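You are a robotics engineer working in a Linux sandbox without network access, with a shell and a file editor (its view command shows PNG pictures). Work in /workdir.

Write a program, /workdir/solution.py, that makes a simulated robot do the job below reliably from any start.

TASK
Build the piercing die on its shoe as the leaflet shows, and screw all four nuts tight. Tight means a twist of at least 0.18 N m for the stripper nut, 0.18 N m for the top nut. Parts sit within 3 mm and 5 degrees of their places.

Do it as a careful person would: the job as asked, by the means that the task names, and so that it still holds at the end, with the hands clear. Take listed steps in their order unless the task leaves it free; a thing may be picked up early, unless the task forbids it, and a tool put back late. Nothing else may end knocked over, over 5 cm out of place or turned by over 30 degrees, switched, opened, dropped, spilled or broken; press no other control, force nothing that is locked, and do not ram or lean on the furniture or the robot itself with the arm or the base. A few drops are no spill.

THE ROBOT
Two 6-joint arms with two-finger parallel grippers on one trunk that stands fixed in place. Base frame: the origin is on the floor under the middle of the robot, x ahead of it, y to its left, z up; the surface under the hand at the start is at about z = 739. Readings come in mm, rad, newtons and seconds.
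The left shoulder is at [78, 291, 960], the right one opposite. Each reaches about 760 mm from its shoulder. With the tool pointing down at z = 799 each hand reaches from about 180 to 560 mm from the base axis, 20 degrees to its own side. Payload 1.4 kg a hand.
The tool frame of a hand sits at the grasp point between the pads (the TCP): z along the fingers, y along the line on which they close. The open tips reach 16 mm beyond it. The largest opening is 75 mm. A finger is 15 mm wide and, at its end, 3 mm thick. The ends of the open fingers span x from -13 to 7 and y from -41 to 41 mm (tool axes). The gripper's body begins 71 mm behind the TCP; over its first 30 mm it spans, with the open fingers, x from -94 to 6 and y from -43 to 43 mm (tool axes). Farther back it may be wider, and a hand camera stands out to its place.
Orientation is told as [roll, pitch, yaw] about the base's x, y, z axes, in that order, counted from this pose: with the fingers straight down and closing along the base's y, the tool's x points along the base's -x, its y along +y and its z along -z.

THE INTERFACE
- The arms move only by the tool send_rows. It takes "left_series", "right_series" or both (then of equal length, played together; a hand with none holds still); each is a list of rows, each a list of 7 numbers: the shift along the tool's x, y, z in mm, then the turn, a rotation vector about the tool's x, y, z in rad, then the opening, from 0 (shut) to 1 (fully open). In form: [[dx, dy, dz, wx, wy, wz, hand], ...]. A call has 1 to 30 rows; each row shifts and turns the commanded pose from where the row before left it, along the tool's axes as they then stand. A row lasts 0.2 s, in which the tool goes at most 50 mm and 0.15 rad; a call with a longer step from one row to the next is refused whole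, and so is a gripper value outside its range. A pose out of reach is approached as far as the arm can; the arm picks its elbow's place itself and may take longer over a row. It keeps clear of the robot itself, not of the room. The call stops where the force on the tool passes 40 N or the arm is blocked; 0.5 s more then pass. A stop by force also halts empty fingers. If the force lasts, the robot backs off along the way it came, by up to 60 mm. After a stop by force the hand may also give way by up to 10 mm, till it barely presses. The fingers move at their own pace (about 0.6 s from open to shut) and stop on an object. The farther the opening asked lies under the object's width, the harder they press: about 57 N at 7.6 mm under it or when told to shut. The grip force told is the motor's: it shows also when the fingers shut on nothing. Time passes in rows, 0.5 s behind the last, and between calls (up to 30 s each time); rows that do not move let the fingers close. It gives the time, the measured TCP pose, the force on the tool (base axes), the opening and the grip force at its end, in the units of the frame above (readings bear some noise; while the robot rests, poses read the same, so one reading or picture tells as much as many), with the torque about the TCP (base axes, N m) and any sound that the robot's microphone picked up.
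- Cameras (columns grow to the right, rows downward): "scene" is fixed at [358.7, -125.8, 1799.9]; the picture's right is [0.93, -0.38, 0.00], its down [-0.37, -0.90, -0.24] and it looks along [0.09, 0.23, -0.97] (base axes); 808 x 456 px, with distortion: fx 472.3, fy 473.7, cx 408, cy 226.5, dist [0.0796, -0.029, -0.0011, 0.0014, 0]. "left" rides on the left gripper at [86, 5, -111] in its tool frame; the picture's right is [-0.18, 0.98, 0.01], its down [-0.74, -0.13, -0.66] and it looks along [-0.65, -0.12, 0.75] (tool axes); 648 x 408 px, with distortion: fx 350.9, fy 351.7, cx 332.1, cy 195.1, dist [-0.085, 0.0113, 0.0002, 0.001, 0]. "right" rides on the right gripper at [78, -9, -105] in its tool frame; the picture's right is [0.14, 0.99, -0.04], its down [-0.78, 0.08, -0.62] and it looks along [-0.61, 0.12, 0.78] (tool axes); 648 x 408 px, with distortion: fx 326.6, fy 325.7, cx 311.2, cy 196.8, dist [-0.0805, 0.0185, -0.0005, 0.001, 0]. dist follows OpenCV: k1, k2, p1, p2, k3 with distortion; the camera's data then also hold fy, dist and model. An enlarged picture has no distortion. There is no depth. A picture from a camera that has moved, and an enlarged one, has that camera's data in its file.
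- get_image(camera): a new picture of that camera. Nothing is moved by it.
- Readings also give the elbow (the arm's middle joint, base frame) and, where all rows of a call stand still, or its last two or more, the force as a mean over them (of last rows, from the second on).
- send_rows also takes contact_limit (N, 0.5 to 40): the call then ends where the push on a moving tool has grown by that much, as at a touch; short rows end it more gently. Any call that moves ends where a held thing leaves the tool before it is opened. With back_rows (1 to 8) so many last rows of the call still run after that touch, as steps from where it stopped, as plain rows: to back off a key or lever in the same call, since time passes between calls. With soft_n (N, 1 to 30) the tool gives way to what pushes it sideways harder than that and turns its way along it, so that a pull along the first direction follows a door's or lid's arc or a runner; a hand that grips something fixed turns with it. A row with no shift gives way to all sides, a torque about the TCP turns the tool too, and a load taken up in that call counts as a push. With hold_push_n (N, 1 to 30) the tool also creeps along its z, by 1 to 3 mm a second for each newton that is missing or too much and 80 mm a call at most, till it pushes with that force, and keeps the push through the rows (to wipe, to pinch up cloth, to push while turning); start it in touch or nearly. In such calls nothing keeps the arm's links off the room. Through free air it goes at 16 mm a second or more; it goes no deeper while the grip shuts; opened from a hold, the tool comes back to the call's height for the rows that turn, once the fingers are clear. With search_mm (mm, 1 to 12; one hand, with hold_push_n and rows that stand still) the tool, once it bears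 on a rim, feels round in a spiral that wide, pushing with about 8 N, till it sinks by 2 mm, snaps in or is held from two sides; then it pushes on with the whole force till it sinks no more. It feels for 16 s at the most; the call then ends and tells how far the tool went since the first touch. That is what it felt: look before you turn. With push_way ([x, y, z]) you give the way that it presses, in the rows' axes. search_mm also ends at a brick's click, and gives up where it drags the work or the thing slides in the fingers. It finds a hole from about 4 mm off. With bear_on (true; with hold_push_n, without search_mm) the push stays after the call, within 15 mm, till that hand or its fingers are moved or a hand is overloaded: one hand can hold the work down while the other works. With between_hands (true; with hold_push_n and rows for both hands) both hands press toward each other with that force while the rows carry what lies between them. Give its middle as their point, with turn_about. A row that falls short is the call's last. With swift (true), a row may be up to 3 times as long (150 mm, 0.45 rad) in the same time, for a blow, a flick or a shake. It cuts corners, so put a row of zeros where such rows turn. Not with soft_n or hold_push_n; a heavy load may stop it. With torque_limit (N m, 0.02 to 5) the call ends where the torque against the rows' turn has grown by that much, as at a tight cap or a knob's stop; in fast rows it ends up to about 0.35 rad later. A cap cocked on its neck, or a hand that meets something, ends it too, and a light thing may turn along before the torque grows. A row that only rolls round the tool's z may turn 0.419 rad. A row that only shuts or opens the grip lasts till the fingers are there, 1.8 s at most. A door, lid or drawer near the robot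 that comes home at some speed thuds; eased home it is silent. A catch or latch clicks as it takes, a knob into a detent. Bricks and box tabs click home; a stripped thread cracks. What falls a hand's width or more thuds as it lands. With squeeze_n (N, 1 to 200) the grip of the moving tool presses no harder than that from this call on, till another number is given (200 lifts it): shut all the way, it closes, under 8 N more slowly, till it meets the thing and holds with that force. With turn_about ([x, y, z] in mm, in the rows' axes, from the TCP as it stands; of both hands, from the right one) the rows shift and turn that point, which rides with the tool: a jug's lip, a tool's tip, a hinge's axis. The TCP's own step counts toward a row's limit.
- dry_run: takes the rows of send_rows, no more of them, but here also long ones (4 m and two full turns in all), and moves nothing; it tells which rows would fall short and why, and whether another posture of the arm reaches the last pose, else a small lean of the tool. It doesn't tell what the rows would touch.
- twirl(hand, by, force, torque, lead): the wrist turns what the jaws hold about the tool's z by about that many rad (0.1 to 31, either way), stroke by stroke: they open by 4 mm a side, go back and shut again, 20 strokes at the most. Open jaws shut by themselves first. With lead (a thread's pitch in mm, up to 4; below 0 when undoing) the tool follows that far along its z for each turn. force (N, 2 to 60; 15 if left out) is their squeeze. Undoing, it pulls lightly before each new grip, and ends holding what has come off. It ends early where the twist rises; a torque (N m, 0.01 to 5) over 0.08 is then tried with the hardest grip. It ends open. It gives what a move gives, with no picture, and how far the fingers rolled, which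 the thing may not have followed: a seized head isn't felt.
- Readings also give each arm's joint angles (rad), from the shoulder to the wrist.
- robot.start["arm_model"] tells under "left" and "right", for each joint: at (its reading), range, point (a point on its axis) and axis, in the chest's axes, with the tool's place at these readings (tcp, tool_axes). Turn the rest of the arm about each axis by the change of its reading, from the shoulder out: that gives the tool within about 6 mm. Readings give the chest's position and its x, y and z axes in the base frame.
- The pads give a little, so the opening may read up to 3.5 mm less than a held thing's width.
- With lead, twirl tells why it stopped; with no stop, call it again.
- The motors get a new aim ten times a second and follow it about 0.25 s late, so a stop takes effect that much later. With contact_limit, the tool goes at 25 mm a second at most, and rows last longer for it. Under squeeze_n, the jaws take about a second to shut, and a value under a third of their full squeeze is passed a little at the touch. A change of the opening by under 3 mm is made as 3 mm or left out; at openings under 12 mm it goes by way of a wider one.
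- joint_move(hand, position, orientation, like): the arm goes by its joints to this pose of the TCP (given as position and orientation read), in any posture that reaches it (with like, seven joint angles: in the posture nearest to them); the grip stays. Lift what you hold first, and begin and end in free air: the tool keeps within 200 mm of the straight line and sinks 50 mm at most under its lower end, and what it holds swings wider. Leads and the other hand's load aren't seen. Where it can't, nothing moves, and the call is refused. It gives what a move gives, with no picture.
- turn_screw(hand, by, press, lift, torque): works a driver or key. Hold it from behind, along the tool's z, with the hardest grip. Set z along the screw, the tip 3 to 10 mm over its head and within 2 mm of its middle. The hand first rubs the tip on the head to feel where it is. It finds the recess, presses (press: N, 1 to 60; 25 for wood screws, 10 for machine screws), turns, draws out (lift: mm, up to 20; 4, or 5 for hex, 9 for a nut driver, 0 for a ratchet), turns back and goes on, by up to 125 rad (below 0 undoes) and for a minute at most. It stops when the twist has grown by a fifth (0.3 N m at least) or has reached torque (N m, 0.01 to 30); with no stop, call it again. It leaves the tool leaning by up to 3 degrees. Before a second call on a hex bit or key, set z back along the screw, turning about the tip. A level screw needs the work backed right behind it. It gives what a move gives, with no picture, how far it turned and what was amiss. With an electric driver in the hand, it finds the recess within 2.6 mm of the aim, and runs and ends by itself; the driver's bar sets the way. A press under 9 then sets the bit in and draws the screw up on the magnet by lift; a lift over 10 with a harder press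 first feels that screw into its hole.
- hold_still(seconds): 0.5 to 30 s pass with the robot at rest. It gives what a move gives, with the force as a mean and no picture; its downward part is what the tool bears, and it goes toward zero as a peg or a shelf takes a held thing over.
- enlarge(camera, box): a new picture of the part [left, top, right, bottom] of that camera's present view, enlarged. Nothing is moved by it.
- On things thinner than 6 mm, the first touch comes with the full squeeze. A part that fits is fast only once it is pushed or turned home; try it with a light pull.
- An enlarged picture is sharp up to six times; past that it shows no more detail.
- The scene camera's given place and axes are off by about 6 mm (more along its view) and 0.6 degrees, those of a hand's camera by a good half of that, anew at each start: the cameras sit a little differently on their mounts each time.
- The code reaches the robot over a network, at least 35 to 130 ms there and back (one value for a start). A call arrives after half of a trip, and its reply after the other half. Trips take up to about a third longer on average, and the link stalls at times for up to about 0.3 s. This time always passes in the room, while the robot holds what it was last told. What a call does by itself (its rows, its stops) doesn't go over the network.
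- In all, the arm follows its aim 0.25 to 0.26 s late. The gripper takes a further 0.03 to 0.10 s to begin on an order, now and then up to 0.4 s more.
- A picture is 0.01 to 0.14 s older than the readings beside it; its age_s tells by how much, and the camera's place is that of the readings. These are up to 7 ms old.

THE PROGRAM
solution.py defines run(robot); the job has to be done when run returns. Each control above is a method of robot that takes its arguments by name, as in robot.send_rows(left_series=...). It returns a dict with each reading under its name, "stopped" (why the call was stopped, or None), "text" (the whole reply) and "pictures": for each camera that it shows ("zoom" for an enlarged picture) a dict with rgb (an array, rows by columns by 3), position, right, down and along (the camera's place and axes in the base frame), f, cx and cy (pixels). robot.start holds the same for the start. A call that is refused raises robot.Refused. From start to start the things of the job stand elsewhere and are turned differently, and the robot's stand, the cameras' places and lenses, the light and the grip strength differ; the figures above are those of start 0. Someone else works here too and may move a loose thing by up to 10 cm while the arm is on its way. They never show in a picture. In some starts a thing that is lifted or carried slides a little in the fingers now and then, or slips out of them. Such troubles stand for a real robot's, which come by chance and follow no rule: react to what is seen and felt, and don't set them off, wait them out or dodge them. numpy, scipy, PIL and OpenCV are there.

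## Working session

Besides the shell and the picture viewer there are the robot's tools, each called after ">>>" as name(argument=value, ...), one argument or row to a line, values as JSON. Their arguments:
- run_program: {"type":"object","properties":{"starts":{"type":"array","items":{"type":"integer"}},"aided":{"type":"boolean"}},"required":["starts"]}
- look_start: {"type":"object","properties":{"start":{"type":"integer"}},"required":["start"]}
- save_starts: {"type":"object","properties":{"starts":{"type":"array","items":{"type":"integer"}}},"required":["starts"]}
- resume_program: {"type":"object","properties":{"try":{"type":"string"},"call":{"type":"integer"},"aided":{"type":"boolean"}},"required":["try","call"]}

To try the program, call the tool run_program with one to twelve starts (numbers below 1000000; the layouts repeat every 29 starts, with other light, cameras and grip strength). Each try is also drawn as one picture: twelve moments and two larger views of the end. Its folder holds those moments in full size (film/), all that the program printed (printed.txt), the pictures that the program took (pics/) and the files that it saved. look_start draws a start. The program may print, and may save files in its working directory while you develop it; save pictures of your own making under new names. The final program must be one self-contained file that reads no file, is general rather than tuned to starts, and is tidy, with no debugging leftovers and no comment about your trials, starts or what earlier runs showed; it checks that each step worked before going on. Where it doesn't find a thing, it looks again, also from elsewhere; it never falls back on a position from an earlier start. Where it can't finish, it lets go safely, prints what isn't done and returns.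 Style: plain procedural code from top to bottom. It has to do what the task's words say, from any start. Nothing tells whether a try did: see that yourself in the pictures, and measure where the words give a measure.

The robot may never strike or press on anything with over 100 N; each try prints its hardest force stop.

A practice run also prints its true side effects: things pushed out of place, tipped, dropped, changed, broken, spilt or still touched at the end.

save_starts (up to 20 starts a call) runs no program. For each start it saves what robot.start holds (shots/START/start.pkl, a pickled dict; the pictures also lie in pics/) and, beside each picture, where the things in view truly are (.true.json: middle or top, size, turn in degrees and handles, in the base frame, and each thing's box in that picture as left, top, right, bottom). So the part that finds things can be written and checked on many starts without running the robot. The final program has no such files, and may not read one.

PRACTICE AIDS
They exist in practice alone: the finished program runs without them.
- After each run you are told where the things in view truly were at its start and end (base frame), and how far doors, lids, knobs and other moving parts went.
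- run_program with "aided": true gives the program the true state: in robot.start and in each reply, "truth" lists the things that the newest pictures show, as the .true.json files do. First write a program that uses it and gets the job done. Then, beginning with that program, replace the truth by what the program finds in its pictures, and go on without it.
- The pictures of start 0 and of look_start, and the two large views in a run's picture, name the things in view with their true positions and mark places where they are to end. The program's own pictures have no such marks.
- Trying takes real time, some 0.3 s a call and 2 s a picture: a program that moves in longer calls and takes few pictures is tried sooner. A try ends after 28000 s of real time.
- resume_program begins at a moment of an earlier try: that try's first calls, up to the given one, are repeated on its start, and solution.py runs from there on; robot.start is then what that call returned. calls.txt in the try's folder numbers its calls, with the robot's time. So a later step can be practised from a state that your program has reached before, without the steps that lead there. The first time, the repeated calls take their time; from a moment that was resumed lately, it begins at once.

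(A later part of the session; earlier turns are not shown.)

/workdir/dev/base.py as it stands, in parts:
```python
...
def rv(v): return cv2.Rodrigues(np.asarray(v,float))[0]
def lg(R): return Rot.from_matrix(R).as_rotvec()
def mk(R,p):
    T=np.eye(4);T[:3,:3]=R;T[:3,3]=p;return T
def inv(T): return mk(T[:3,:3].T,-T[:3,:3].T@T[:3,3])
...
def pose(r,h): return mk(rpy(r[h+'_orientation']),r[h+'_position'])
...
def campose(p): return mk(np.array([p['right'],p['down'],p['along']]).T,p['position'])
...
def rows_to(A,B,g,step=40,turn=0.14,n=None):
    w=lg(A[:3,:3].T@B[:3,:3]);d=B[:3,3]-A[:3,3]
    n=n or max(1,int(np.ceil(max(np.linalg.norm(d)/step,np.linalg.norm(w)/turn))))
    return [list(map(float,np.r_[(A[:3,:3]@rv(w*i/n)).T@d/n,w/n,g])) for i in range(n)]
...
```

View /workdir/tmp/a.png

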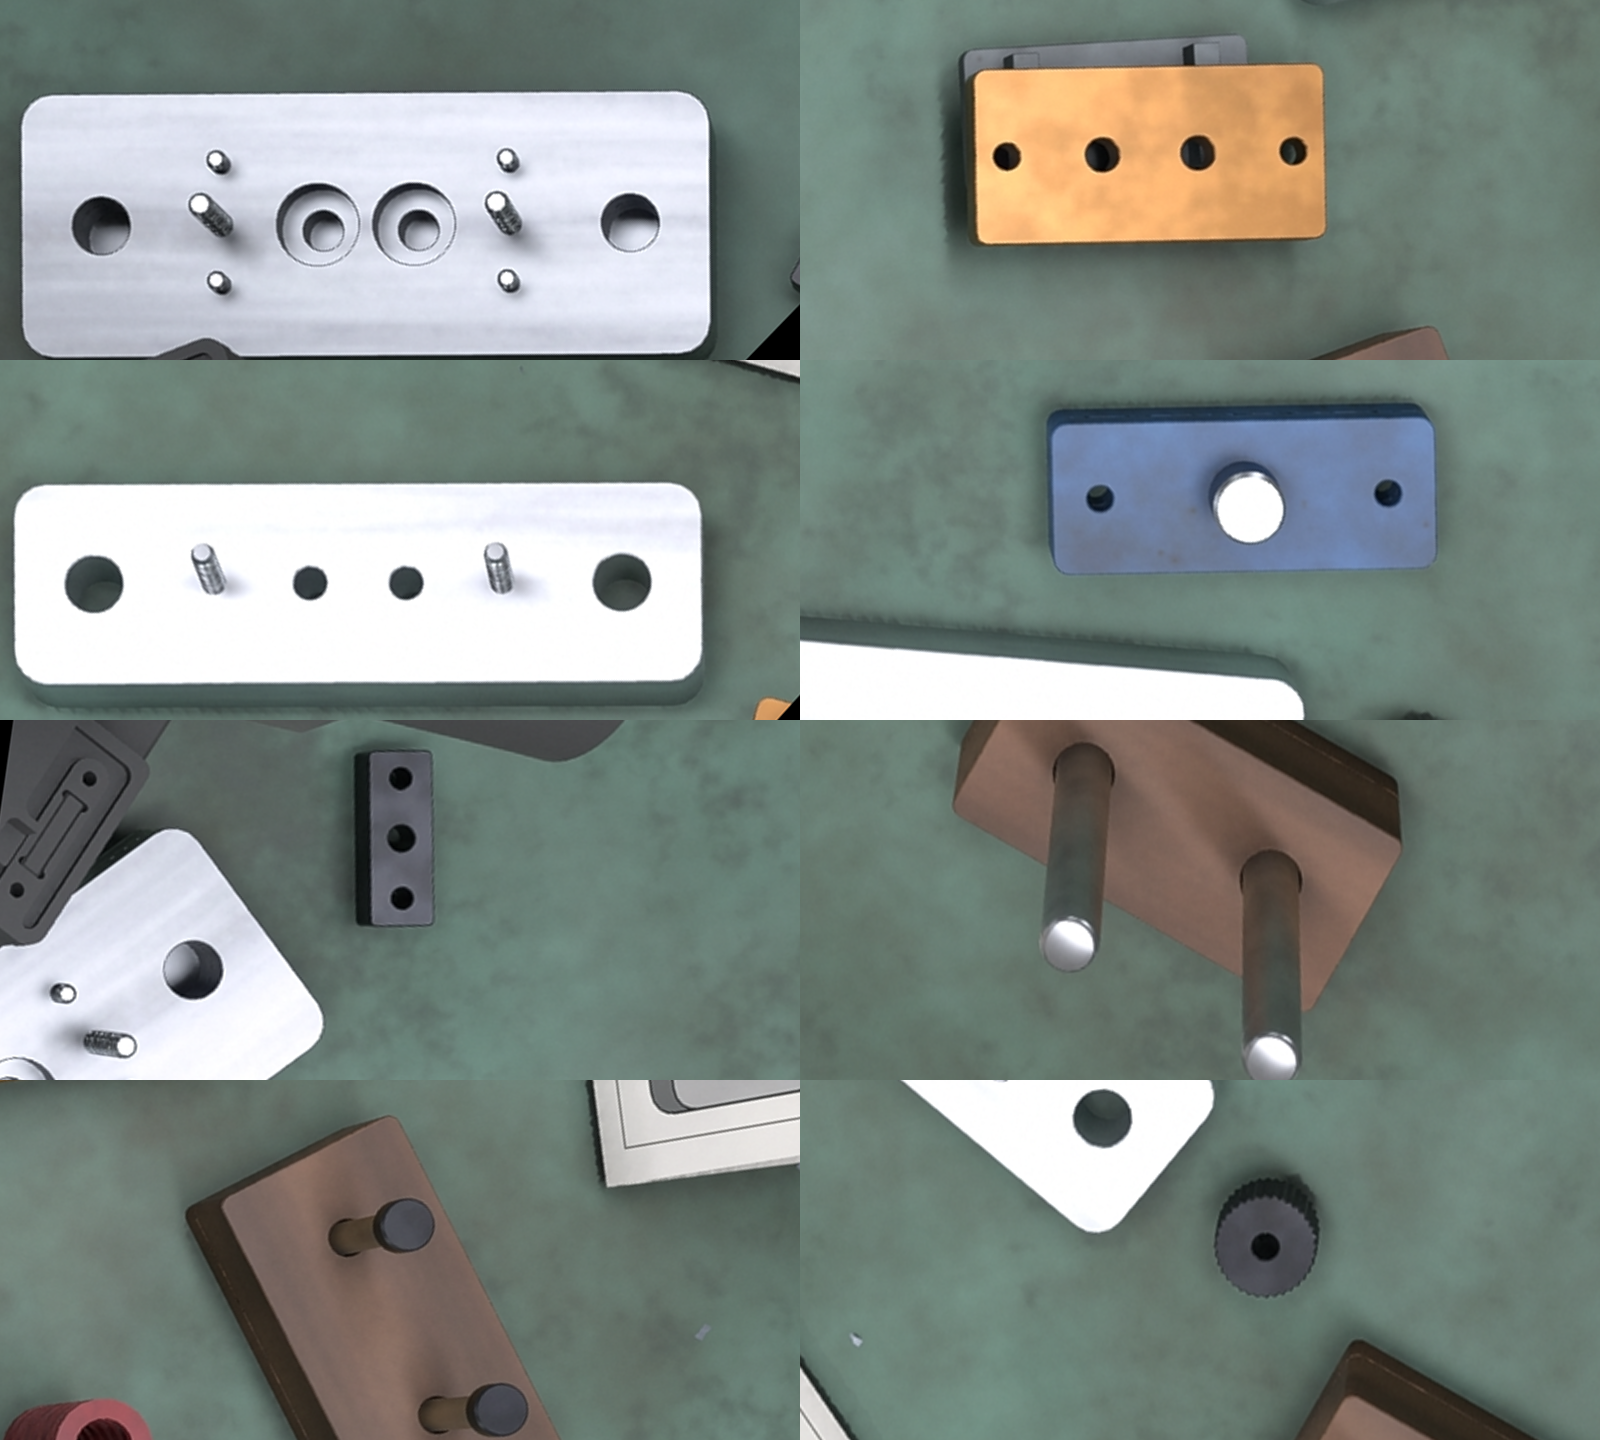

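>>> save_starts(
  starts=[29,30,38,58,1000],
)

```text
shots/29: start.pkl, pics/000_scene.true.json, pics/000_right.true.json, pics/000_left.true.json
shots/30: start.pkl, pics/000_scene.true.json, pics/000_right.true.json, pics/000_left.true.json
shots/38: start.pkl, pics/000_scene.true.json, pics/000_right.true.json, pics/000_left.true.json
shots/58: start.pkl, pics/000_scene.true.json, pics/000_right.true.json, pics/000_left.true.json
shots/1000: start.pkl, pics/000_scene.true.json, pics/000_right.true.json, pics/000_left.true.json
```

```bash
cd /workdir; cat > tmp/a.py <<'EOF'
exec(open('/workdir/dev/base.py').read())
import json
for s in (0,29,58,1,30,9,38,14,1000):
    th={}
    for c in ('scene','left','right'):
        for t in json.load(open(f'shots/{s}/pics/000_{c}.true.json'))['things']: th[(t['name'],tuple(t['centre']))]=t
    print(s,[t['size'][0] for t in th.values() if t['name']=='die shoe'],' '.join('%s(%d,%d,%d)'%(k[0].split()[-1][:5],k[1][0],k[1][1],th[k]['yaw']) for k in sorted(th) if k[0] in('die shoe','die button','punch plate','die spring','top nut')))
for s in list(range(10))+[29,58]:
    d=pickle.load(open(f'shots/{s}/start.pkl','rb'))
    for h in('left','right'):
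        X=inv(pose(d,h))@campose(d['pictures'][h]);p=d['pictures'][h]
        print(s,h[0],X[:3,3].round(1),X[:3,2].round(2),X[:3,0].round(2),p['f'],end=' | ')
    print()
EOF
python3 tmp/a.py
```

```text
0 [172.0] butto(425,-243,170) butto(584,9,97) shoe(528,78,-95) sprin(392,134,178) sprin(494,433,163) plate(630,145,122) nut(362,-50,112)
29 [172.0] butto(425,-243,170) butto(584,9,97) shoe(528,78,-95) sprin(392,134,178) sprin(494,434,163) plate(630,145,122) nut(362,-50,112)
58 [172.0] butto(425,-243,170) butto(584,9,97) shoe(528,78,-95) sprin(392,134,178) sprin(494,434,163) plate(630,145,122) nut(362,-50,112)
1 [175.0] butto(349,251,77) butto(532,-271,-31) shoe(478,29,-98) sprin(400,-292,-80) sprin(686,268,18) plate(610,1,-74) nut(489,-244,142)
30 [175.0] butto(349,251,77) butto(532,-271,-31) shoe(478,29,-98) sprin(400,-292,-80) sprin(686,268,18) plate(610,1,-74) nut(489,-244,142)
9 [185.0] butto(418,-323,35) butto(715,276,-171) shoe(403,14,3) sprin(447,81,61) sprin(597,-238,55) plate(583,55,69) nut(279,231,158)
38 [185.0] butto(418,-323,35) butto(715,276,-171) shoe(403,14,3) sprin(447,81,61) sprin(597,-238,55) plate(583,55,69) nut(279,231,158)
14 [166.0] butto(322,-19,-102) butto(434,339,-150) shoe(501,-41,-101) sprin(412,190,-53) sprin(501,-330,138) plate(617,-40,107) nut(389,-82,-124)
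1000 [166.0] butto(322,-19,-102) butto(434,339,-150) shoe(501,-41,-101) sprin(412,190,-53) sprin(501,-330,138) plate(617,-40,107) nut(389,-82,-124)
0 l [  85.3    4.7 -109.4] [-0.65 -0.12  0.75] [-0.18  0.98  0.01] 350.9 | 0 r [  77.1   -8.8 -105.8] [-0.61  0.12  0.78] [ 0.14  0.99 -0.04] 326.6 | 
1 l [  83.9    7.4 -105.2] [-0.6  -0.02  0.8 ] [-0.09  1.   -0.04] 305.3 | 1 r [  85.6   -4.5 -110.8] [-0.57  0.1   0.82] [ 0.09  0.99 -0.06] 306.0 | 
2 l [  85.9    7.7 -105.3] [-0.58 -0.03  0.81] [-0.15  0.99 -0.07] 331.6 | 2 r [  78.4   -0.8 -105.6] [-0.55  0.09  0.83] [0.17 0.99 0.  ] 336.5 | 
3 l [  79.4    2.1 -105.2] [-0.56 -0.03  0.83] [-0.14  0.99 -0.06] 369.0 | 3 r [  77.5   -3.5 -106.2] [-0.54  0.01  0.84] [0.03 1.   0.01] 308.2 | 
4 l [  86.6    2.6 -109. ] [-0.66 -0.    0.75] [-0.1   0.99 -0.08] 346.9 | 4 r [  78.1   -7.9 -105.5] [-0.54  0.1   0.84] [ 0.08  0.99 -0.06] 353.0 | 
5 l [  88.5   13.2 -108.8] [-0.65 -0.05  0.76] [-0.06  1.    0.01] 341.3 | 5 r [  88.6   -7.8 -111.5] [-0.54  0.03  0.84] [0.09 1.   0.02] 377.1 | 
6 l [  82.1    4.  -107. ] [-0.57  0.01  0.82] [ 0.01  1.   -0.  ] 309.3 | 6 r [  80.4   -8.4 -110.1] [-0.61  0.02  0.8 ] [0.1  0.99 0.06] 276.9 | 
7 l [  88.6    6.  -109.4] [-0.64 -0.12  0.76] [-0.1   0.99  0.07] 320.2 | 7 r [  87.    -5.1 -108.5] [-0.65  0.11  0.75] [0.2  0.98 0.04] 305.7 | 
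8 l [  85.5   10.2 -104.6] [-0.66 -0.05  0.75] [-0.08  1.   -0.01] 315.6 | 8 r [  79.5   -4.3 -107.6] [-0.57  0.12  0.82] [ 0.14  0.99 -0.04] 314.1 | 
9 l [  87.    14.1 -109.8] [-0.61 -0.05  0.79] [-0.07  1.    0.02] 311.4 | 9 r [  75.7   -1.6 -105.4] [-0.56  0.06  0.82] [ 0.02  1.   -0.06] 352.7 | 
29 l [  88.9    2.7 -108.2] [-0.61 -0.08  0.79] [-0.09  1.    0.03] 317.7 | 29 r [  82.4   -8.  -109. ] [-0.57  0.06  0.82] [ 0.05  1.   -0.04] 292.2 | 
58 l [  78.    10.7 -105.4] [-0.57 -0.05  0.82] [-0.18  0.98 -0.06] 330.4 | 58 r [  87.5   -2.8 -108.9] [-0.54  0.04  0.84] [0.16 0.98 0.05] 332.3 | 
```

```bash
cd /workdir; cat > dev/vis0.py <<'EOF'
exec(open('/workdir/dev/base.py').read())
from types import SimpleNamespace as NS
cv2.setNumThreads(1)
def tf(T,P): return P@T[:3,:3].T+T[:3,3]
def rz(a): return rv([0,0,a])
def cyl(x,y,d,z0,z1): return (x,y,d/2,d/2,d/2,z0,z1)
def slab(l,w,r,z0,z1): return (0,0,l/2,w/2,r,z0,z1)
def ring(x,y,a,b,r,z,step):
    P=[];D=[]
    n=max(3,int(round(r*np.pi/2/step)))
    for q,(sx,sy) in enumerate(((1,1),(-1,1),(-1,-1),(1,-1))):
        t=(q+(np.arange(n)+.5)/n)*np.pi/2
        c=np.array([x+sx*(a-r),y+sy*(b-r),z])
        P.append(c+r*np.c_[np.cos(t),np.sin(t),0*t]);D.append(np.c_[-np.sin(t),np.cos(t),0*t])
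        L=2*((a,b)[q%2]-r)
        m=int(round(L/step/1.5))
        if m:
            e=(q+1)*np.pi/2;d=np.array([-np.sin(e),np.cos(e),0])
            P.append(c+r*np.array([np.cos(e),np.sin(e),0])+np.outer((np.arange(m)+.5)/m*L,d));D.append(np.tile(d,(m,1)))
    return np.vstack(P),np.vstack(D)
ANG=np.arange(16)*np.pi/8
FACES=np.vstack([np.c_[np.cos(ANG),np.sin(ANG),0*ANG],[0,0,1],[0,0,-1]])
def hull(s,grow):
    x,y,a,b,r,z0,z1=s
    n=FACES[:16]
    return FACES,np.r_[n[:,0]*x+n[:,1]*y+abs(n[:,0])*(a-r)+abs(n[:,1])*(b-r)+r*0.98,z1,-z0]+grow
def hidden(P,eye,hulls):
    out=np.zeros(len(P),bool)
    for N,d in hulls:
        a=d-P@N.T;b=(eye-P)@N.T
        b[abs(b)<1e-9]=1e-9
        t=a/b
        out|=np.maximum(np.where(b<0,t,-1).max(1),0)<np.minimum(np.where(b>0,t,2).min(1),1)
    return out
def edges(shape,eye,step=2.,vis=True):
    P=[];D=[];G=[]
    for i,s in enumerate(shape['solids']):
        x,y,a,b,r,z0,z1=s
        ch=shape.get('chamfer',{}).get(i,0)
        p,d=ring(x,y,a-ch,b-ch,r-ch,z1,step);P.append(p);D.append(d);G+=['t%d'%i]*len(p)
        p,d=ring(x,y,a,b,r,z0,step);f=((eye-p)[:,0]*d[:,1]-(eye-p)[:,1]*d[:,0]>0.1*np.linalg.norm(eye-p,axis=1))|(not vis);P.append(p[f]);D.append(d[f]);G+=['b%d'%i]*f.sum()
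        for cx,cy in {(x+sx*(a-r),y+sy*(b-r)) for sx in(1,-1) for sy in(1,-1)}:
            e=eye[:2]-[cx,cy];L=np.hypot(*e)
            if L<1.5*r: continue
            m=max(1,int((z1-z0-ch)/step));z=z0+(np.arange(m)+.5)/m*(z1-z0-ch)
            for sg in(1,-1):
                t=np.arctan2(e[1],e[0])+sg*np.arccos(r/L)
                if np.cos(t)*(cx-x)<-1e-6 or np.sin(t)*(cy-y)<-1e-6: continue
                P.append(np.c_[0*z+cx+r*np.cos(t),0*z+cy+r*np.sin(t),z]);D.append(np.tile([0,0,-sg*1.],(m,1)));G+=['s%d'%i]*m
    for i,(x,y,d_,z) in enumerate(shape['holes']):
        p,d=ring(x,y,d_/2,d_/2,d_/2,z,step*.7);P.append(p);D.append(-d);G+=['h%d'%i]*len(p)
    P=np.vstack(P);D=np.vstack(D);G=np.array(G)
    ok=~hidden(P,eye,[hull(s,-0.15-shape.get('chamfer',{}).get(i,0)*np.r_[np.zeros(16),1,0]) for i,s in enumerate(shape['solids'])])
    return P[ok],D[ok],G[ok]
def make_view(p):
    K=np.array([[p['f'],0,p['cx']],[0,p.get('fy',p['f']),p['cy']],[0,0,1]]);rgb=p['rgb']
    if 'dist' in p:
        mx,my=cv2.initUndistortRectifyMap(K,np.array(p['dist'],float),None,K,rgb.shape[1::-1],cv2.CV_32FC1)
        rgb=cv2.remap(rgb,mx,my,cv2.INTER_CUBIC,borderMode=cv2.BORDER_REPLICATE)
    return NS(rgb=rgb,img=cv2.GaussianBlur(rgb.astype(np.float32),(0,0),0.7),K=K,T=campose(p))
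def pix(K,Pc): return Pc[:,:2]/Pc[:,2:]*[K[0,0],K[1,1]]+K[:2,2]
def sample(img,uv): 
    return cv2.remap(img,uv.astype(np.float32),None,cv2.INTER_LINEAR,borderMode=cv2.BORDER_REPLICATE)
def normals(K,Pc,Dc):
    uv=pix(K,Pc);t=pix(K,Pc+0.01*Dc)-uv;t/=np.linalg.norm(t,axis=1,keepdims=True)+1e-12
    return uv,t,np.c_[-t[:,1],t[:,0]]
def crossings(v,uv,t,n,reach):
    s=np.arange(-reach-1.5,reach+1.6,.5)
    at=uv[:,None]+s[None,:,None]*n[:,None]
    a,b,c=[sample(v.img,at+k*t[:,None]) for k in(-1,0,1)]
    m=(a+b+c)/3
    g=np.linalg.norm(m[:,2:]-m[:,:-2],axis=2)
    side=np.linalg.norm(c-a,axis=2)[:,1:-1]/2
    lev=m.mean(2)[:,2:-2]
    l,mid,r=g[:,:-2],g[:,1:-1],g[:,2:]
    peak=(mid>l)&(mid>=r)
    off=s[2:-2]+np.where(peak,0.25*(l-r)/np.minimum(l-2*mid+r,-1e-6),0)
    g0=1.5+0.05*lev
    w=peak*mid**2/(mid**2+g0**2+6*side[:,1:-1]**2)*(mid/(mid.max(1,keepdims=True)+1e-6))**.5
    return off,w
def finger_hulls(opening,grow=1.5):
    H=[]
    for sg in(1,-1):
        for (za,ta),(zb,tb) in(((16,3),(-25,9)),((-25,9),(-75,26))):
            k=(tb-ta)/(zb-za)
            N=np.array([[1,0,0],[0,-sg,0],[0,sg,-k],[0,0,1],[0,0,-1],[-1,0,1.]])
            d=np.array([7,-opening/2,opening/2+ta-k*za,za,-zb,8+16.])
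            H.append((N,d+grow*np.linalg.norm(N,axis=1)))
    H.append((np.vstack([np.eye(3),-np.eye(3)]),np.array([7,50,-68,95,50,120.])+grow))
    return H
def fit(v,shape,T,k=1,reach=(10,5,3),X=None,opening=75,step=2,dofs=range(6),prior=None):
    """T: part in camera"""
    H,W=v.img.shape[:2];dofs=list(dofs)
    for R in reach:
        P,D,G=edges(shape,inv(T)[:3,3]/k,step);P=P*k
        Pc=tf(T,P);uv,t,n=normals(v.K,Pc,D@T[:3,:3].T)
        ok=(Pc[:,2]>10)&(uv[:,0]>3)&(uv[:,1]>3)&(uv[:,0]<W-4)&(uv[:,1]<H-4)
        if X is not None: ok&=~hidden(tf(X,Pc),X[:3,3],finger_hulls(opening))
        P,uv,t,n,G=P[ok],uv[ok],t[ok],n[ok],G[ok]
        if len(P)<10: return T,None
        off,w=crossings(v,uv,t,n,R)
        for sg in np.geomspace(R/2,max(.5,R/6),5):
            Pc=tf(T,P);cur=((pix(v.K,Pc)-uv)*n).sum(1)
            e=off-cur[:,None];ww=w*np.exp(-.5*(e/sg)**2);tot=ww.sum(1)
            res=(ww*e).sum(1)/(tot+1e-9);wt=tot/(tot+.15)
            g=np.c_[n*[v.K[0,0],v.K[1,1]],np.zeros(len(n))];g[:,2]=-(g[:,:2]*Pc[:,:2]).sum(1)/Pc[:,2];g=g/Pc[:,2:]@T[:3,:3]
            Jm=np.c_[g,np.cross(P,g)][:,dofs]
            A=Jm.T@(Jm*wt[:,None])+np.diag(np.array([1e-2]*3+[1e2]*3)[dofs])
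            d=np.zeros(6);d[dofs]=np.linalg.solve(A,Jm.T@(wt*res))
            T=T@mk(rv(d[3:]),d[:3])
    return T,NS(uv=uv+n*cur[:,None],n=n,res=res,wt=wt,G=G,score=np.minimum(tot*1.5,1).mean(),A=A,mm=Pc[:,2]/v.K[0,0],P=P,g=g)
def coarse(v,shape,T,k,X,opening,shift=50,rolls=np.radians(np.arange(-8,8.1,2)),zooms=(.95,1,1.05)):
    H,W=v.img.shape[:2]
    gx=cv2.Sobel(v.img,cv2.CV_32F,1,0)/8;gy=cv2.Sobel(v.img,cv2.CV_32F,0,1)/8
    den=(gx*gx+gy*gy).sum(2)+(2+.06*v.img.mean(2))**2
    F=cv2.GaussianBlur(np.dstack([(gx*gx-gy*gy).sum(2)/den,2*(gx*gy).sum(2)/den]),(0,0),1.5)
    F=np.pad(F,((shift+100,)*2,(shift+100,)*2,(0,0)))
    P,D,G=edges(shape,inv(T)[:3,3]/k,5);P=P*k
    best=(-1e9,)
    c=T[:3,3]/np.linalg.norm(T[:3,3])
    for a in rolls:
      for zm in zooms:
        T2=mk(rv(c*a)@T[:3,:3],T[:3,3]*zm)
        uv,t,n=normals(v.K,tf(T2,P),D@T2[:3,:3].T)
        S=np.zeros((shift+1,shift+1),np.float32)
        for (u,w),(nx,ny) in zip(np.round(uv).astype(int)+100,n):
            if 0<=u<W+200 and 0<=w<H+200:
                f=F[w:w+2*shift+1:2,u:u+2*shift+1:2];S+=f[...,0]*np.float32(nx*nx-ny*ny)+f[...,1]*np.float32(2*nx*ny)
        i,j=np.unravel_index(S.argmax(),S.shape)
        if S[i,j]>best[0]: best=(S[i,j],T2,np.array([2*j-shift,2*i-shift]))
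    _,T2,d=best
    c2=np.r_[(pix(v.K,c[None])[0]+d-v.K[:2,2])/v.K[0,0],1];c2/=np.linalg.norm(c2)
    return mk(rv(np.cross(c,c2)),[0,0,0])@T2
def draw(v,infos,z=1):
    im=cv2.resize((255*(v.rgb/255.)**.7).astype(np.uint8),None,fx=z,fy=z,interpolation=cv2.INTER_CUBIC)
    for f in infos:
        if f is None: continue
        for p,w in zip(f.uv,f.wt):
            q=((p+.5)*z-.5).round().astype(int)
            if 0<=q[0]<im.shape[1] and 0<=q[1]<im.shape[0]: cv2.circle(im,tuple(map(int,q)),1,(0,255,0) if w>.5 else (255,0,0),-1)
    return im
def sheet(ims,name,cols=3):
    ims=list(ims)
    ims=[cv2.resize(i,ims[0].shape[1::-1]) for i in ims]
    while len(ims)%cols: ims.append(ims[0]*0)
    Image.fromarray(np.vstack([np.hstack(ims[i:i+cols]) for i in range(0,len(ims),cols)])).save(name)
SHOE=dict(solids=[slab(172,66,8,0,20)]+[cyl(x,0,5.8,20,48.3) for x in(36,-36)]+[cyl(x,y,5,20,27) for x in(36,-36) for y in(15,-15)],
  holes=[(66,0,14.6,20),(-66,0,14.6,20),(12,0,20.6,20),(-12,0,20.6,20)],chamfer={i:1.2 for i in range(1,7)})
EOF
cat > tmp/cal1.py <<'EOF'
exec(open('/workdir/dev/vis0.py').read())
out={}
for s in (4,9,12,13):
    d=pickle.load(open(f'runs/006_start{s}/d.pkl','rb'))
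    sh=d['start']['truth'][0];k=sh['size'][0]/172
    S=mk(rz(np.radians(sh['yaw'])),sh['centre'][:2]+[sh['foot_top_z'][0]])
    ims=[];out[s]=dict(S=S,k=k,model=d['start']['arm_model'],obs=[])
    for l in d['log']:
        h=l['h'];v=make_view(l['pic']);X=inv(pose(l['r'],h))@v.T;op=l['r'][h+'_opening']
        T=coarse(v,SHOE,inv(v.T)@S,k,X,op)
        T,f=fit(v,SHOE,T,k,X=X,opening=op,reach=(10,6,4,3))
        if f is None: continue
        E=S@inv(T)@inv(X);Pp=pose(l['r'],h)
        if s==4: print(h[0],'%.2f'%f.score,len(f.uv),(E[:3,3]-Pp[:3,3]).round(1),np.degrees(lg(E[:3,:3]@Pp[:3,:3].T)).round(1),X[:3,3].round(1),np.degrees(lg(X[:3,:3])).round(2))
        out[s]['obs'].append(dict(h=h,T=T,X=X,r=l['r'],C=l['C'],score=f.score,n=len(f.uv),A=f.A))
        ims.append(draw(v,[f]))
    sheet(ims[1:40:7],f'tmp/c{s}.png')
pickle.dump(out,open('tmp/cal1.pkl','wb'))
EOF
time python3 tmp/cal1.py
```

```text
l 0.83 500 [ 3.9  5.  -7.1] [ 2.6  0.8 -0.3] [  86.6    3.  -109. ] [-35.09 -31.08  92.84]
l 0.83 520 [ 3.1  6.3 -7.2] [ 2.7  0.3 -0.2] [  86.7    2.9 -109.1] [-35.11 -31.17  92.83]
l 0.85 517 [ 3.7  5.9 -7. ] [ 2.7  0.2 -0.2] [  86.9    2.8 -109. ] [-35.1  -31.12  92.8 ]
l 0.83 522 [ 3.8  5.9 -7. ] [ 2.7  0.3 -0.2] [  86.9    2.8 -109. ] [-35.11 -31.11  92.77]
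l 0.83 525 [ 3.7  5.8 -7. ] [ 2.7  0.2 -0.2] [  86.8    3.  -109.1] [-35.04 -31.14  92.85]
l 0.90 301 [ 2.1  7.4 -8.9] [2.6 0.8 0.3] [  86.2    3.4 -109. ] [-34.98 -31.21  92.99]
l 0.80 416 [ 3.2  4.8 -7.5] [ 2.9  2.  -0. ] [  86.8    3.3 -108.9] [-34.94 -31.19  92.86]
l 0.79 561 [ 2.9  5.8 -8.6] [ 3.  -0.1 -0. ] [  86.5    3.1 -108.8] [-35.12 -31.21  92.79]
l 0.78 422 [ 4.2  4.9 -7.5] [ 2.8  1.7 -0.1] [  86.4    3.2 -108.9] [-34.91 -31.15  92.85]
l 0.78 400 [ 6.3  8.1 -7.6] [2.5 1.8 0.1] [  86.7    2.8 -108.9] [-35.09 -31.14  92.84]
l 0.77 557 [ 2.1  6.9 -8.7] [2.8 0.2 0. ] [  86.6    2.8 -108.7] [-35.05 -31.09  92.86]
l 0.80 379 [ 3.8  9.4 -9.2] [ 2.5  1.6 -0.1] [  86.4    3.3 -108.9] [-34.94 -31.11  92.82]
l 0.81 506 [ 4.1  5.1 -6.5] [ 2.5  1.1 -0.3] [  86.7    3.  -108.9] [-34.99 -31.1   92.8 ]
l 0.91 162 [ 4.9  6.8 -7.8] [ 2.1  2.7 -0.1] [  86.7    3.1 -108.8] [-35.   -31.12  92.85]
l 0.82 375 [ 4.6  4.1 -8.7] [2.9 0.9 0.1] [  86.5    3.  -108.8] [-35.09 -31.2   92.95]
l 0.82 410 [ 6.2  5.2 -9.3] [2.8 1.2 0.1] [  86.7    2.9 -108.9] [-35.04 -31.11  92.81]
l 0.78 434 [ 3.5  7.6 -9.5] [ 2.6  1.7 -0.2] [  86.6    2.6 -109.1] [-34.94 -31.02  92.73]
l 0.80 289 [ 4.9  6.5 -9.9] [ 2.4 -0.7  0.3] [  86.3    3.6 -108.6] [-35.03 -31.35  93.08]
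l 0.73 501 [  5.3   8.4 -12.8] [2.8 1.3 0.2] [  86.9    2.7 -109. ] [-34.99 -31.11  92.71]
l 0.75 550 [  6.3   7.1 -10.6] [ 3.2 -0.2  0.4] [  86.6    2.9 -109. ] [-35.08 -31.12  92.85]
l 0.27 29 [ 47.1 -60.4 -50.8] [19.1 10.7  4.4] [  86.6    3.1 -109.1] [-35.1  -31.11  92.77]
l 0.74 397 [  2.8   7.8 -11.4] [ 3.3  0.3 -0.3] [  86.7    3.  -109.4] [-34.96 -31.15  92.82]
l 0.96 149 [ 6.4  2.4 -8.1] [3.6 1.5 0.4] [  86.8    3.4 -109. ] [-35.01 -31.09  92.89]
l 0.74 516 [  1.9   5.9 -10.8] [ 3.   0.1 -0.2] [  86.9    2.8 -108.7] [-35.08 -31.12  92.86]
l 0.75 410 [  5.    6.9 -12.1] [3.4 0.1 0.2] [  86.6    3.2 -108.7] [-35.01 -31.19  92.79]
r 0.69 566 [-5.3  8.7 -2.3] [ 1.2 -3.8  1. ] [  78.2   -8.1 -106.1] [-29.33 -21.84  83.88]
r 0.63 543 [-5.5  6.6 -2.6] [ 1.2 -4.2  0.9] [  77.9   -7.5 -105.5] [-29.44 -21.87  83.87]
r 0.62 533 [-5.7  6.8 -2.7] [ 1.2 -4.3  0.9] [  78.    -7.7 -105.5] [-29.48 -21.81  83.84]
r 0.62 500 [-5.6  6.8 -3.4] [ 1.2 -4.2  1. ] [  78.1   -7.9 -105.5] [-29.47 -21.78  83.85]
r 0.59 535 [-4.9  6.3 -2.5] [ 1.3 -4.   0.8] [  78.    -7.8 -105.6] [-29.51 -21.84  83.85]
r 0.71 566 [-2.   9.3 -4.5] [ 0.9 -3.5  0.9] [  78.2   -8.7 -106. ] [-29.33 -21.71  83.57]
r 0.65 537 [-7.7  9.6 -3. ] [ 2.  -3.7  1.1] [  78.1   -8.1 -105.7] [-29.51 -21.78  83.87]
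r 0.68 370 [-3.5  9.8  0.7] [ 0.5 -3.9  0.9] [  78.    -7.8 -105.4] [-29.51 -21.83  83.84]
r 0.66 562 [-4.8  7.9 -0.9] [ 1.3 -4.1  0.8] [  77.8   -8.  -105.5] [-29.48 -21.84  83.83]
r 0.66 471 [-3.5 11.8  1.7] [ 1.6 -3.9  0.8] [  78.    -7.9 -105.4] [-29.52 -21.86  83.89]
r 0.70 460 [-1.1 12.   1.1] [ 1.2 -2.4  0.4] [  78.1   -7.9 -105.7] [-29.39 -21.78  83.86]
r 0.68 567 [-5.4  8.5 -3.4] [ 1.5 -3.3  1. ] [  78.    -7.8 -105.5] [-29.44 -21.84  83.96]
r 0.63 418 [-3.2  4.4 -4.3] [ 1.2 -4.3  1.2] [  78.1   -8.2 -105.5] [-29.45 -21.81  83.83]
r 0.59 583 [-0.4  7.9 -0.6] [ 1.9 -3.5  0. ] [  77.9   -7.9 -105.5] [-29.31 -21.74  83.83]
r 0.67 430 [-4.2  4.9  0.2] [-0.3 -3.9  0.8] [  78.1   -7.8 -105.5] [-29.47 -21.87  83.84]
r 0.52 584 [-4.1  4.6 -2.8] [ 1.  -4.5  0.8] [  78.    -8.1 -105.8] [-29.46 -21.83  83.81]
r 0.77 190 [-1.3  3.1  0.9] [ 0.5 -3.2  1.1] [  77.8   -8.  -105.6] [-29.48 -21.74  83.82]
r 0.56 563 [-4.6  7.6 -3.1] [ 1.9 -3.6  1. ] [  78.1   -7.8 -105.4] [-29.45 -21.87  83.86]
r 0.56 350 [-1.5  5.3 -4.8] [ 1.7 -4.2  1. ] [  77.9   -8.2 -105.5] [-29.42 -21.76  83.83]
r 0.60 309 [-8.  11.7  7.4] [-0.5 -3.6 -0.1] [  78.    -7.7 -105.8] [-29.52 -21.75  83.84]
r 0.68 220 [-2.7 10.5  5.2] [ 0.1 -3.4  0.4] [  78.1   -7.5 -105.6] [-29.48 -21.83  83.84]
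r 0.61 569 [-0.8  8.  -2. ] [ 1.5 -4.   0.7] [  77.6   -7.8 -105.5] [-29.31 -21.71  83.89]
r 0.49 470 [-11.2   8.8   5.1] [-0.1 -3.5  0. ] [  77.8   -8.  -105.9] [-29.49 -21.75  83.85]
r 0.54 433 [-2.2  4.6  0.7] [ 1.  -3.6  0.4] [  77.9   -7.9 -105.8] [-29.32 -21.75  83.83]
r 0.55 569 [-5.  7. -2.] [ 1.2 -3.9  1. ] [  77.8   -8.  -105.7] [-29.47 -21.81  83.87]
real	0m27.586s
user	0m27.323s
sys	0m0.404s
```

View /workdir/tmp/c9.png

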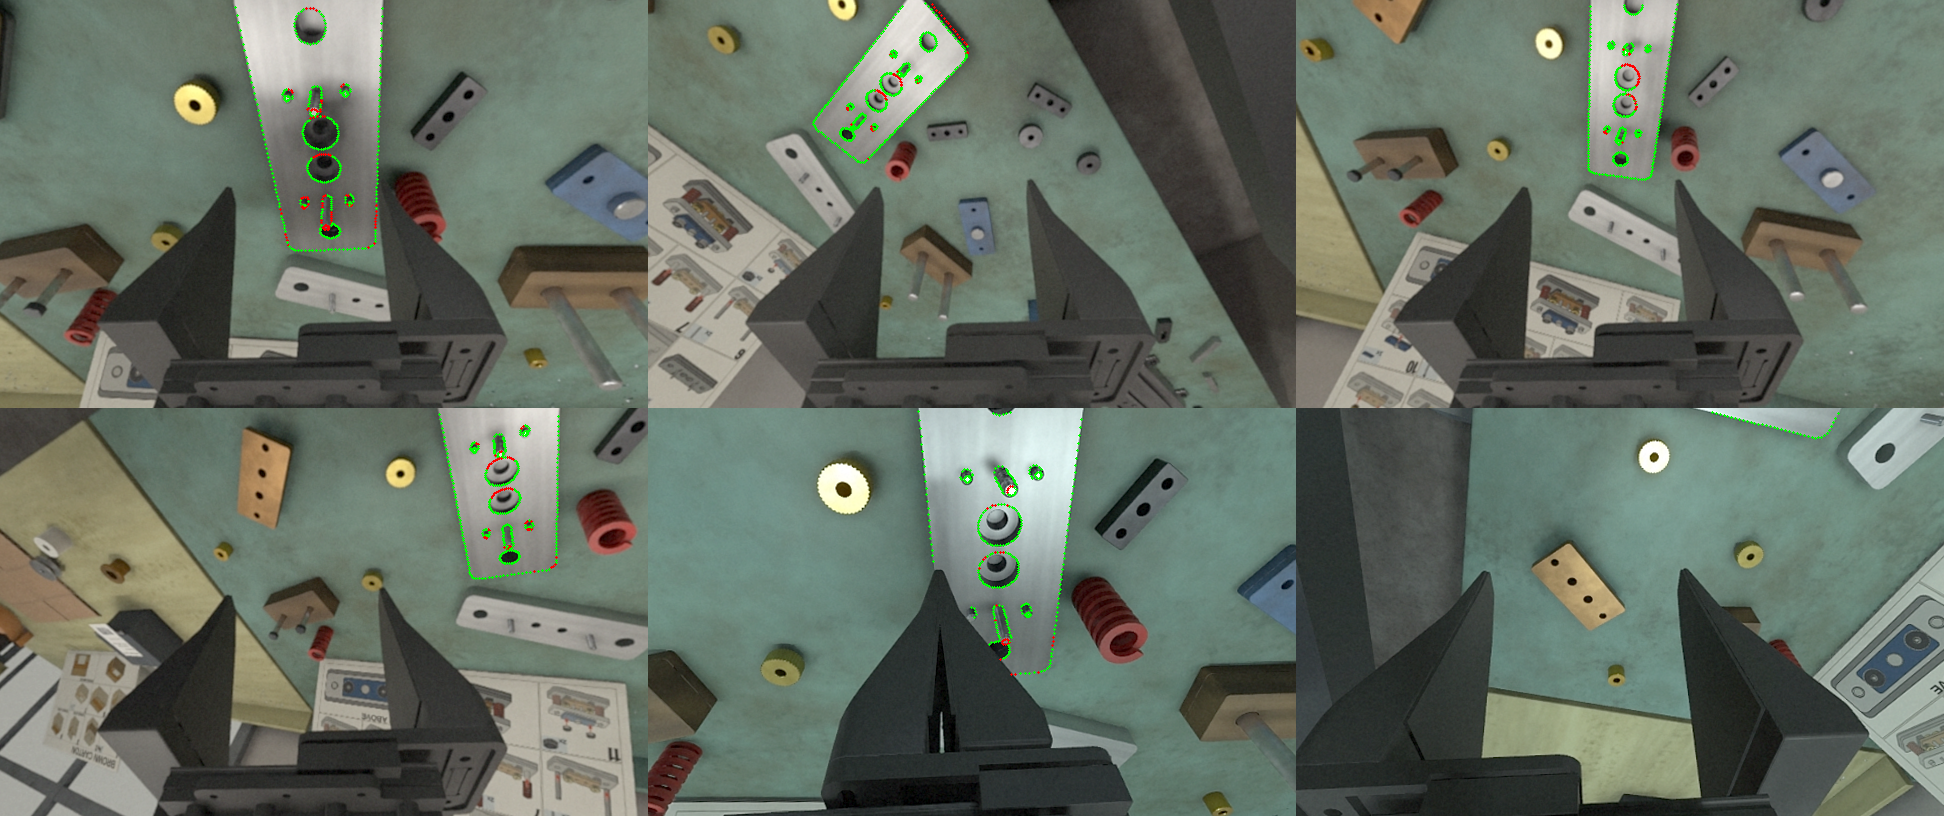

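```bash
cd /workdir && cat > solution.py <<'EOF'
exec(open('/workdir/dev/vis0.py').read())
def run(robot):
    C={h:pose(robot.start,h) for h in('left','right')};log=[]
    def go(h,T,g=1,**k):
        rows=rows_to(C[h],T,g)+[[0]*6+[g]]*4
        for i in range(0,len(rows),30): r=robot.send_rows(**{h+'_series':rows[i:i+30]},**k)
        C[h]=T.copy();return r
    tr=robot.start['truth'];z0=tr[0]['foot_top_z'][0]
    park={'left':mk(rpy([0,0,0.4]),[280,420,980]),'right':mk(rpy([0,0,-0.4]),[280,-420,980])}
    for h in park: go(h,park[h])
    X={h:inv(pose(robot.start,h))@campose(robot.start['pictures'][h]) for h in park}
    def shot(h,r,P,rad,**k):
        p=robot.start['pictures'][h];Pc=tf(inv(pose(r,h)@X[h]),np.array([P]))[0]
        u,v=Pc[:2]/Pc[2]*p['f']+[p['cx'],p['cy']];w=rad/Pc[2]*p['f']+22
        b=[max(0,u-w),max(0,v-w*.8),min(648,u+w),min(408,v+w*.8)]
        log.append(dict(h=h,r=r,C=C[h],pic=robot.enlarge(camera=h,box=[int(a) for a in b])['pictures']['zoom'],**k))
    rng=np.random.default_rng(2)
    def view(h,c,yaw,tl,up):
        R=rpy([tl[0],tl[1],yaw]);a=np.array([45,0,16.]);ray=a-X[h][:3,3];ray/=np.linalg.norm(ray)
        w=R@ray;t=(up+(R@a)[2])/-w[2]
        return mk(R,np.array(c)-R@a-w*t)
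    for h,sg in(('left',1),('right',-1)):
        c=np.array(tr[0]['centre']);az=np.arctan2(c[1]-300*sg,c[0]-60)
        for i in range(22):
            r=go(h,view(h,c,az+rng.uniform(-1.7,1.7),rng.uniform(-0.2,0.2,2),rng.uniform(110,190)))
            shot(h,r,c,80,i=0)
        T=view(h,c,az,[0,0],110)
        for d in ([30,0,0,0],[-30,0,0,0],[0,30,0,0],[0,-30,0,0],[0,0,30,0],[0,0,-20,0],[0,0,0,.3],[0,0,0,-.3]):
            go(h,mk(rz(d[3])@T[:3,:3],T[:3,3]+d[:3]));shot(h,go(h,T),c,80,i=0,back=d)
        for g in(1,.6,.3,.15,0):
            r=go(h,T,g);log.append(dict(h=h,r=r,i=-1,pic=robot.enlarge(camera=h,box=[110,110,540,380])['pictures']['zoom'],full=robot.get_image(camera=h)['pictures'][h]))
        for i,t in enumerate(tr):
            c=np.array(t['centre'])
            if c[1]*sg<0: continue
            az=np.arctan2(c[1]-300*sg,c[0]-60);d=np.hypot(c[1]-300*sg,c[0]-60)
            if d>540: continue
            for dy,tl in((-.7,.1),(.6,.4)):
                T=mk(rpy([0,-max(tl,(d-400)/240),az+dy]),[c[0],c[1],max(t['foot_top_z'][1]+45,z0+80)])
                go(h,mk(C[h][:3,:3],[*C[h][:2,3],z0+170]));go(h,mk(T[:3,:3],[*T[:2,3],z0+170]))
                shot(h,go(h,T),c,max(t['size'])/2,i=i)
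        go(h,mk(C[h][:3,:3],[*C[h][:2,3],z0+200]))
        go(h,park[h])
    pickle.dump(dict(start=robot.start,log=log),open('d.pkl','wb'))
EOF
```

```text
(no output)
```

>>> run_program(
  starts=[4,7,11],
  aided=true,
)

```text
start 4: the program crashed; ended at 157 s after 113 calls; force stops 0; side effects: none; picture: runs/008_start4/film.png
truly, at the start (base frame, mm): die shoe middle [427.0, 42.0, 755.0], turned 96.0 degrees; stripper plate middle [328.0, -196.0, 750.0], turned 60.0 degrees; punch plate middle [523.0, 45.0, 748.0], turned 94.0 degrees; backing plate middle [384.0, 267.0, 741.0], turned -107.0 degrees; die button middle [444.0, -175.0, 739.0], turned 21.0 degrees; strip guide middle [314.0, 115.0, 737.0], turned 12.0 degrees; guide pillar middle [586.0, 318.0, 784.0], turned 145.0 degrees; die spring middle [526.0, 491.0, 756.0], turned 158.0 degrees; headed punch middle [545.0, -127.0, 768.0], turned -109.0 degrees; die button middle [406.0, -117.0, 739.0], turned -174.0 degrees; strip guide middle [484.0, 347.0, 737.0], turned -67.0 degrees; guide pillar middle [585.0, 265.0, 784.0], turned 51.0 degrees; die spring middle [634.0, 78.0, 756.0], turned 178.0 degrees; headed punch middle [544.0, -176.0, 768.0], turned -78.0 degrees; stripper nut middle [517.0, 193.0, 738.0], turned 101.0 degrees; top nut middle [262.0, 275.0, 738.0], turned -151.0 degrees
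truly, at the end (base frame, mm): die shoe middle [427.0, 42.0, 755.0], turned 96.0 degrees; stripper plate middle [328.0, -196.0, 750.0], turned 60.0 degrees; punch plate middle [523.0, 45.0, 748.0], turned 94.0 degrees; backing plate middle [384.0, 267.0, 741.0], turned -107.0 degrees; die button middle [444.0, -175.0, 739.0], turned 21.0 degrees; strip guide middle [314.0, 115.0, 737.0], turned 12.0 degrees; guide pillar middle [586.0, 318.0, 784.0], turned 145.0 degrees; die spring middle [526.0, 491.0, 756.0], turned 158.0 degrees; headed punch middle [545.0, -127.0, 768.0], turned -109.0 degrees; die button middle [406.0, -117.0, 739.0], turned -174.0 degrees; strip guide middle [484.0, 347.0, 737.0], turned -67.0 degrees; guide pillar middle [585.0, 265.0, 784.0], turned 51.0 degrees; die spring middle [634.0, 78.0, 756.0], turned 178.0 degrees; headed punch middle [544.0, -176.0, 768.0], turned -78.0 degrees; stripper nut middle [517.0, 193.0, 738.0], turned 101.0 degrees; top nut middle [262.0, 275.0, 738.0], turned -151.0 degrees
Traceback (most recent call last):
  File "solution.py", line 40, in run
    shot(h,go(h,T),c,max(t['size'])/2,i=i)
    ~~~~^^^^^^^^^^^^^^^^^^^^^^^^^^^^^^^^^^
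  File "solution.py", line 16, in shot
    log.append(dict(h=h,r=r,C=C[h],pic=robot.enlarge(camera=h,box=[int(a) for a in b])['pictures']['zoom'],**k))
                                       ~~~~~~~~~~~~~^^^^^^^^^^^^^^^^^^^^^^^^^^^^^^^^^^
Refused: 660 is not a number from 0 to 648

start 7: the program crashed; ended at 192 s after 137 calls; force stops 1, the hardest at 54 N; side effects: none; picture: runs/008_start7/film.png
truly, at the start (base frame, mm): die shoe middle [418.0, 79.0, 760.0], turned 173.0 degrees; stripper plate middle [411.0, 193.0, 755.0], turned -73.0 degrees; punch plate middle [536.0, 138.0, 753.0], turned 106.0 degrees; backing plate middle [423.0, -136.0, 746.0], turned 48.0 degrees; die button middle [356.0, -14.0, 744.0], turned -29.0 degrees; strip guide middle [307.0, 212.0, 742.0], turned -45.0 degrees; guide pillar middle [556.0, 409.0, 788.0], turned -98.0 degrees; die spring middle [306.0, 377.0, 761.0], turned 24.0 degrees; headed punch middle [536.0, -92.0, 772.0], turned -174.0 degrees; die button middle [333.0, -180.0, 744.0], turned -94.0 degrees; strip guide middle [274.0, 318.0, 742.0], turned 74.0 degrees; guide pillar middle [577.0, 362.0, 788.0], turned 148.0 degrees; die spring middle [292.0, -123.0, 761.0], turned 122.0 degrees; headed punch middle [552.0, -137.0, 772.0], turned 166.0 degrees; stripper nut middle [294.0, 66.0, 743.0], turned -1.0 degrees; top nut middle [236.0, 515.0, 743.0], turned 79.0 degrees
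truly, at the end (base frame, mm): die shoe middle [418.0, 79.0, 760.0], turned 173.0 degrees; stripper plate middle [413.0, 175.0, 755.0], turned -50.0 degrees; punch plate middle [536.0, 138.0, 753.0], turned 106.0 degrees; backing plate middle [423.0, -136.0, 746.0], turned 48.0 degrees; die button middle [356.0, -14.0, 744.0], turned -29.0 degrees; strip guide middle [307.0, 212.0, 742.0], turned -45.0 degrees; guide pillar middle [556.0, 409.0, 788.0], turned -98.0 degrees; die spring middle [306.0, 377.0, 761.0], turned 24.0 degrees; headed punch middle [536.0, -92.0, 772.0], turned -174.0 degrees; die button middle [333.0, -180.0, 744.0], turned -94.0 degrees; strip guide middle [274.0, 318.0, 742.0], turned 74.0 degrees; guide pillar middle [577.0, 362.0, 788.0], turned 148.0 degrees; die spring middle [292.0, -123.0, 761.0], turned 122.0 degrees; headed punch middle [552.0, -137.0, 772.0], turned 166.0 degrees; stripper nut middle [294.0, 66.0, 743.0], turned -1.0 degrees; top nut middle [236.0, 515.0, 743.0], turned 79.0 degrees
Traceback (most recent call last):
  File "solution.py", line 40, in run
    shot(h,go(h,T),c,max(t['size'])/2,i=i)
    ~~~~^^^^^^^^^^^^^^^^^^^^^^^^^^^^^^^^^^
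  File "solution.py", line 16, in shot
    log.append(dict(h=h,r=r,C=C[h],pic=robot.enlarge(camera=h,box=[int(a) for a in b])['pictures']['zoom'],**k))
                                       ~~~~~~~~~~~~~^^^^^^^^^^^^^^^^^^^^^^^^^^^^^^^^^^
Refused: 943 is not a number from 0 to 648

start 11: the program crashed; ended at 207 s after 145 calls; force stops 0; side effects: none; picture: runs/008_start11/film.png
truly, at the start (base frame, mm): die shoe middle [354.0, 18.0, 762.0], turned -69.0 degrees; stripper plate middle [376.0, -310.0, 758.0], turned 145.0 degrees; punch plate middle [470.0, 79.0, 755.0], turned -93.0 degrees; backing plate middle [407.0, 269.0, 748.0], turned -111.0 degrees; die button middle [521.0, -102.0, 746.0], turned -157.0 degrees; strip guide middle [294.0, 229.0, 743.0], turned 174.0 degrees; guide pillar middle [494.0, 262.0, 792.0], turned -132.0 degrees; die spring middle [333.0, 281.0, 763.0], turned -122.0 degrees; headed punch middle [508.0, -166.0, 775.0], turned -179.0 degrees; die button middle [296.0, -228.0, 746.0], turned -44.0 degrees; strip guide middle [251.0, -79.0, 743.0], turned 19.0 degrees; guide pillar middle [497.0, 208.0, 792.0], turned 9.0 degrees; die spring middle [630.0, -259.0, 763.0], turned 161.0 degrees; headed punch middle [523.0, -214.0, 775.0], turned 117.0 degrees; stripper nut middle [333.0, 224.0, 745.0], turned -71.0 degrees; top nut middle [515.0, -321.0, 745.0], turned 162.0 degrees
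truly, at the end (base frame, mm): die shoe middle [354.0, 18.0, 762.0], turned -69.0 degrees; stripper plate middle [376.0, -310.0, 758.0], turned 145.0 degrees; punch plate middle [470.0, 79.0, 755.0], turned -93.0 degrees; backing plate middle [407.0, 269.0, 748.0], turned -111.0 degrees; die button middle [521.0, -102.0, 746.0], turned -157.0 degrees; strip guide middle [294.0, 229.0, 743.0], turned 174.0 degrees; guide pillar middle [494.0, 262.0, 792.0], turned -132.0 degrees; die spring middle [333.0, 281.0, 763.0], turned -122.0 degrees; headed punch middle [508.0, -166.0, 775.0], turned -179.0 degrees; die button middle [296.0, -228.0, 746.0], turned -44.0 degrees; strip guide middle [251.0, -79.0, 743.0], turned 19.0 degrees; guide pillar middle [497.0, 208.0, 792.0], turned 9.0 degrees; die spring middle [630.0, -259.0, 763.0], turned 161.0 degrees; headed punch middle [523.0, -214.0, 775.0], turned 117.0 degrees; stripper nut middle [333.0, 224.0, 745.0], turned -71.0 degrees; top nut middle [515.0, -321.0, 745.0], turned 162.0 degrees
Traceback (most recent call last):
  File "solution.py", line 40, in run
    shot(h,go(h,T),c,max(t['size'])/2,i=i)
    ~~~~^^^^^^^^^^^^^^^^^^^^^^^^^^^^^^^^^^
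  File "solution.py", line 16, in shot
    log.append(dict(h=h,r=r,C=C[h],pic=robot.enlarge(camera=h,box=[int(a) for a in b])['pictures']['zoom'],**k))
                                       ~~~~~~~~~~~~~^^^^^^^^^^^^^^^^^^^^^^^^^^^^^^^^^^
Refused: 718 is not a number from 0 to 648
```

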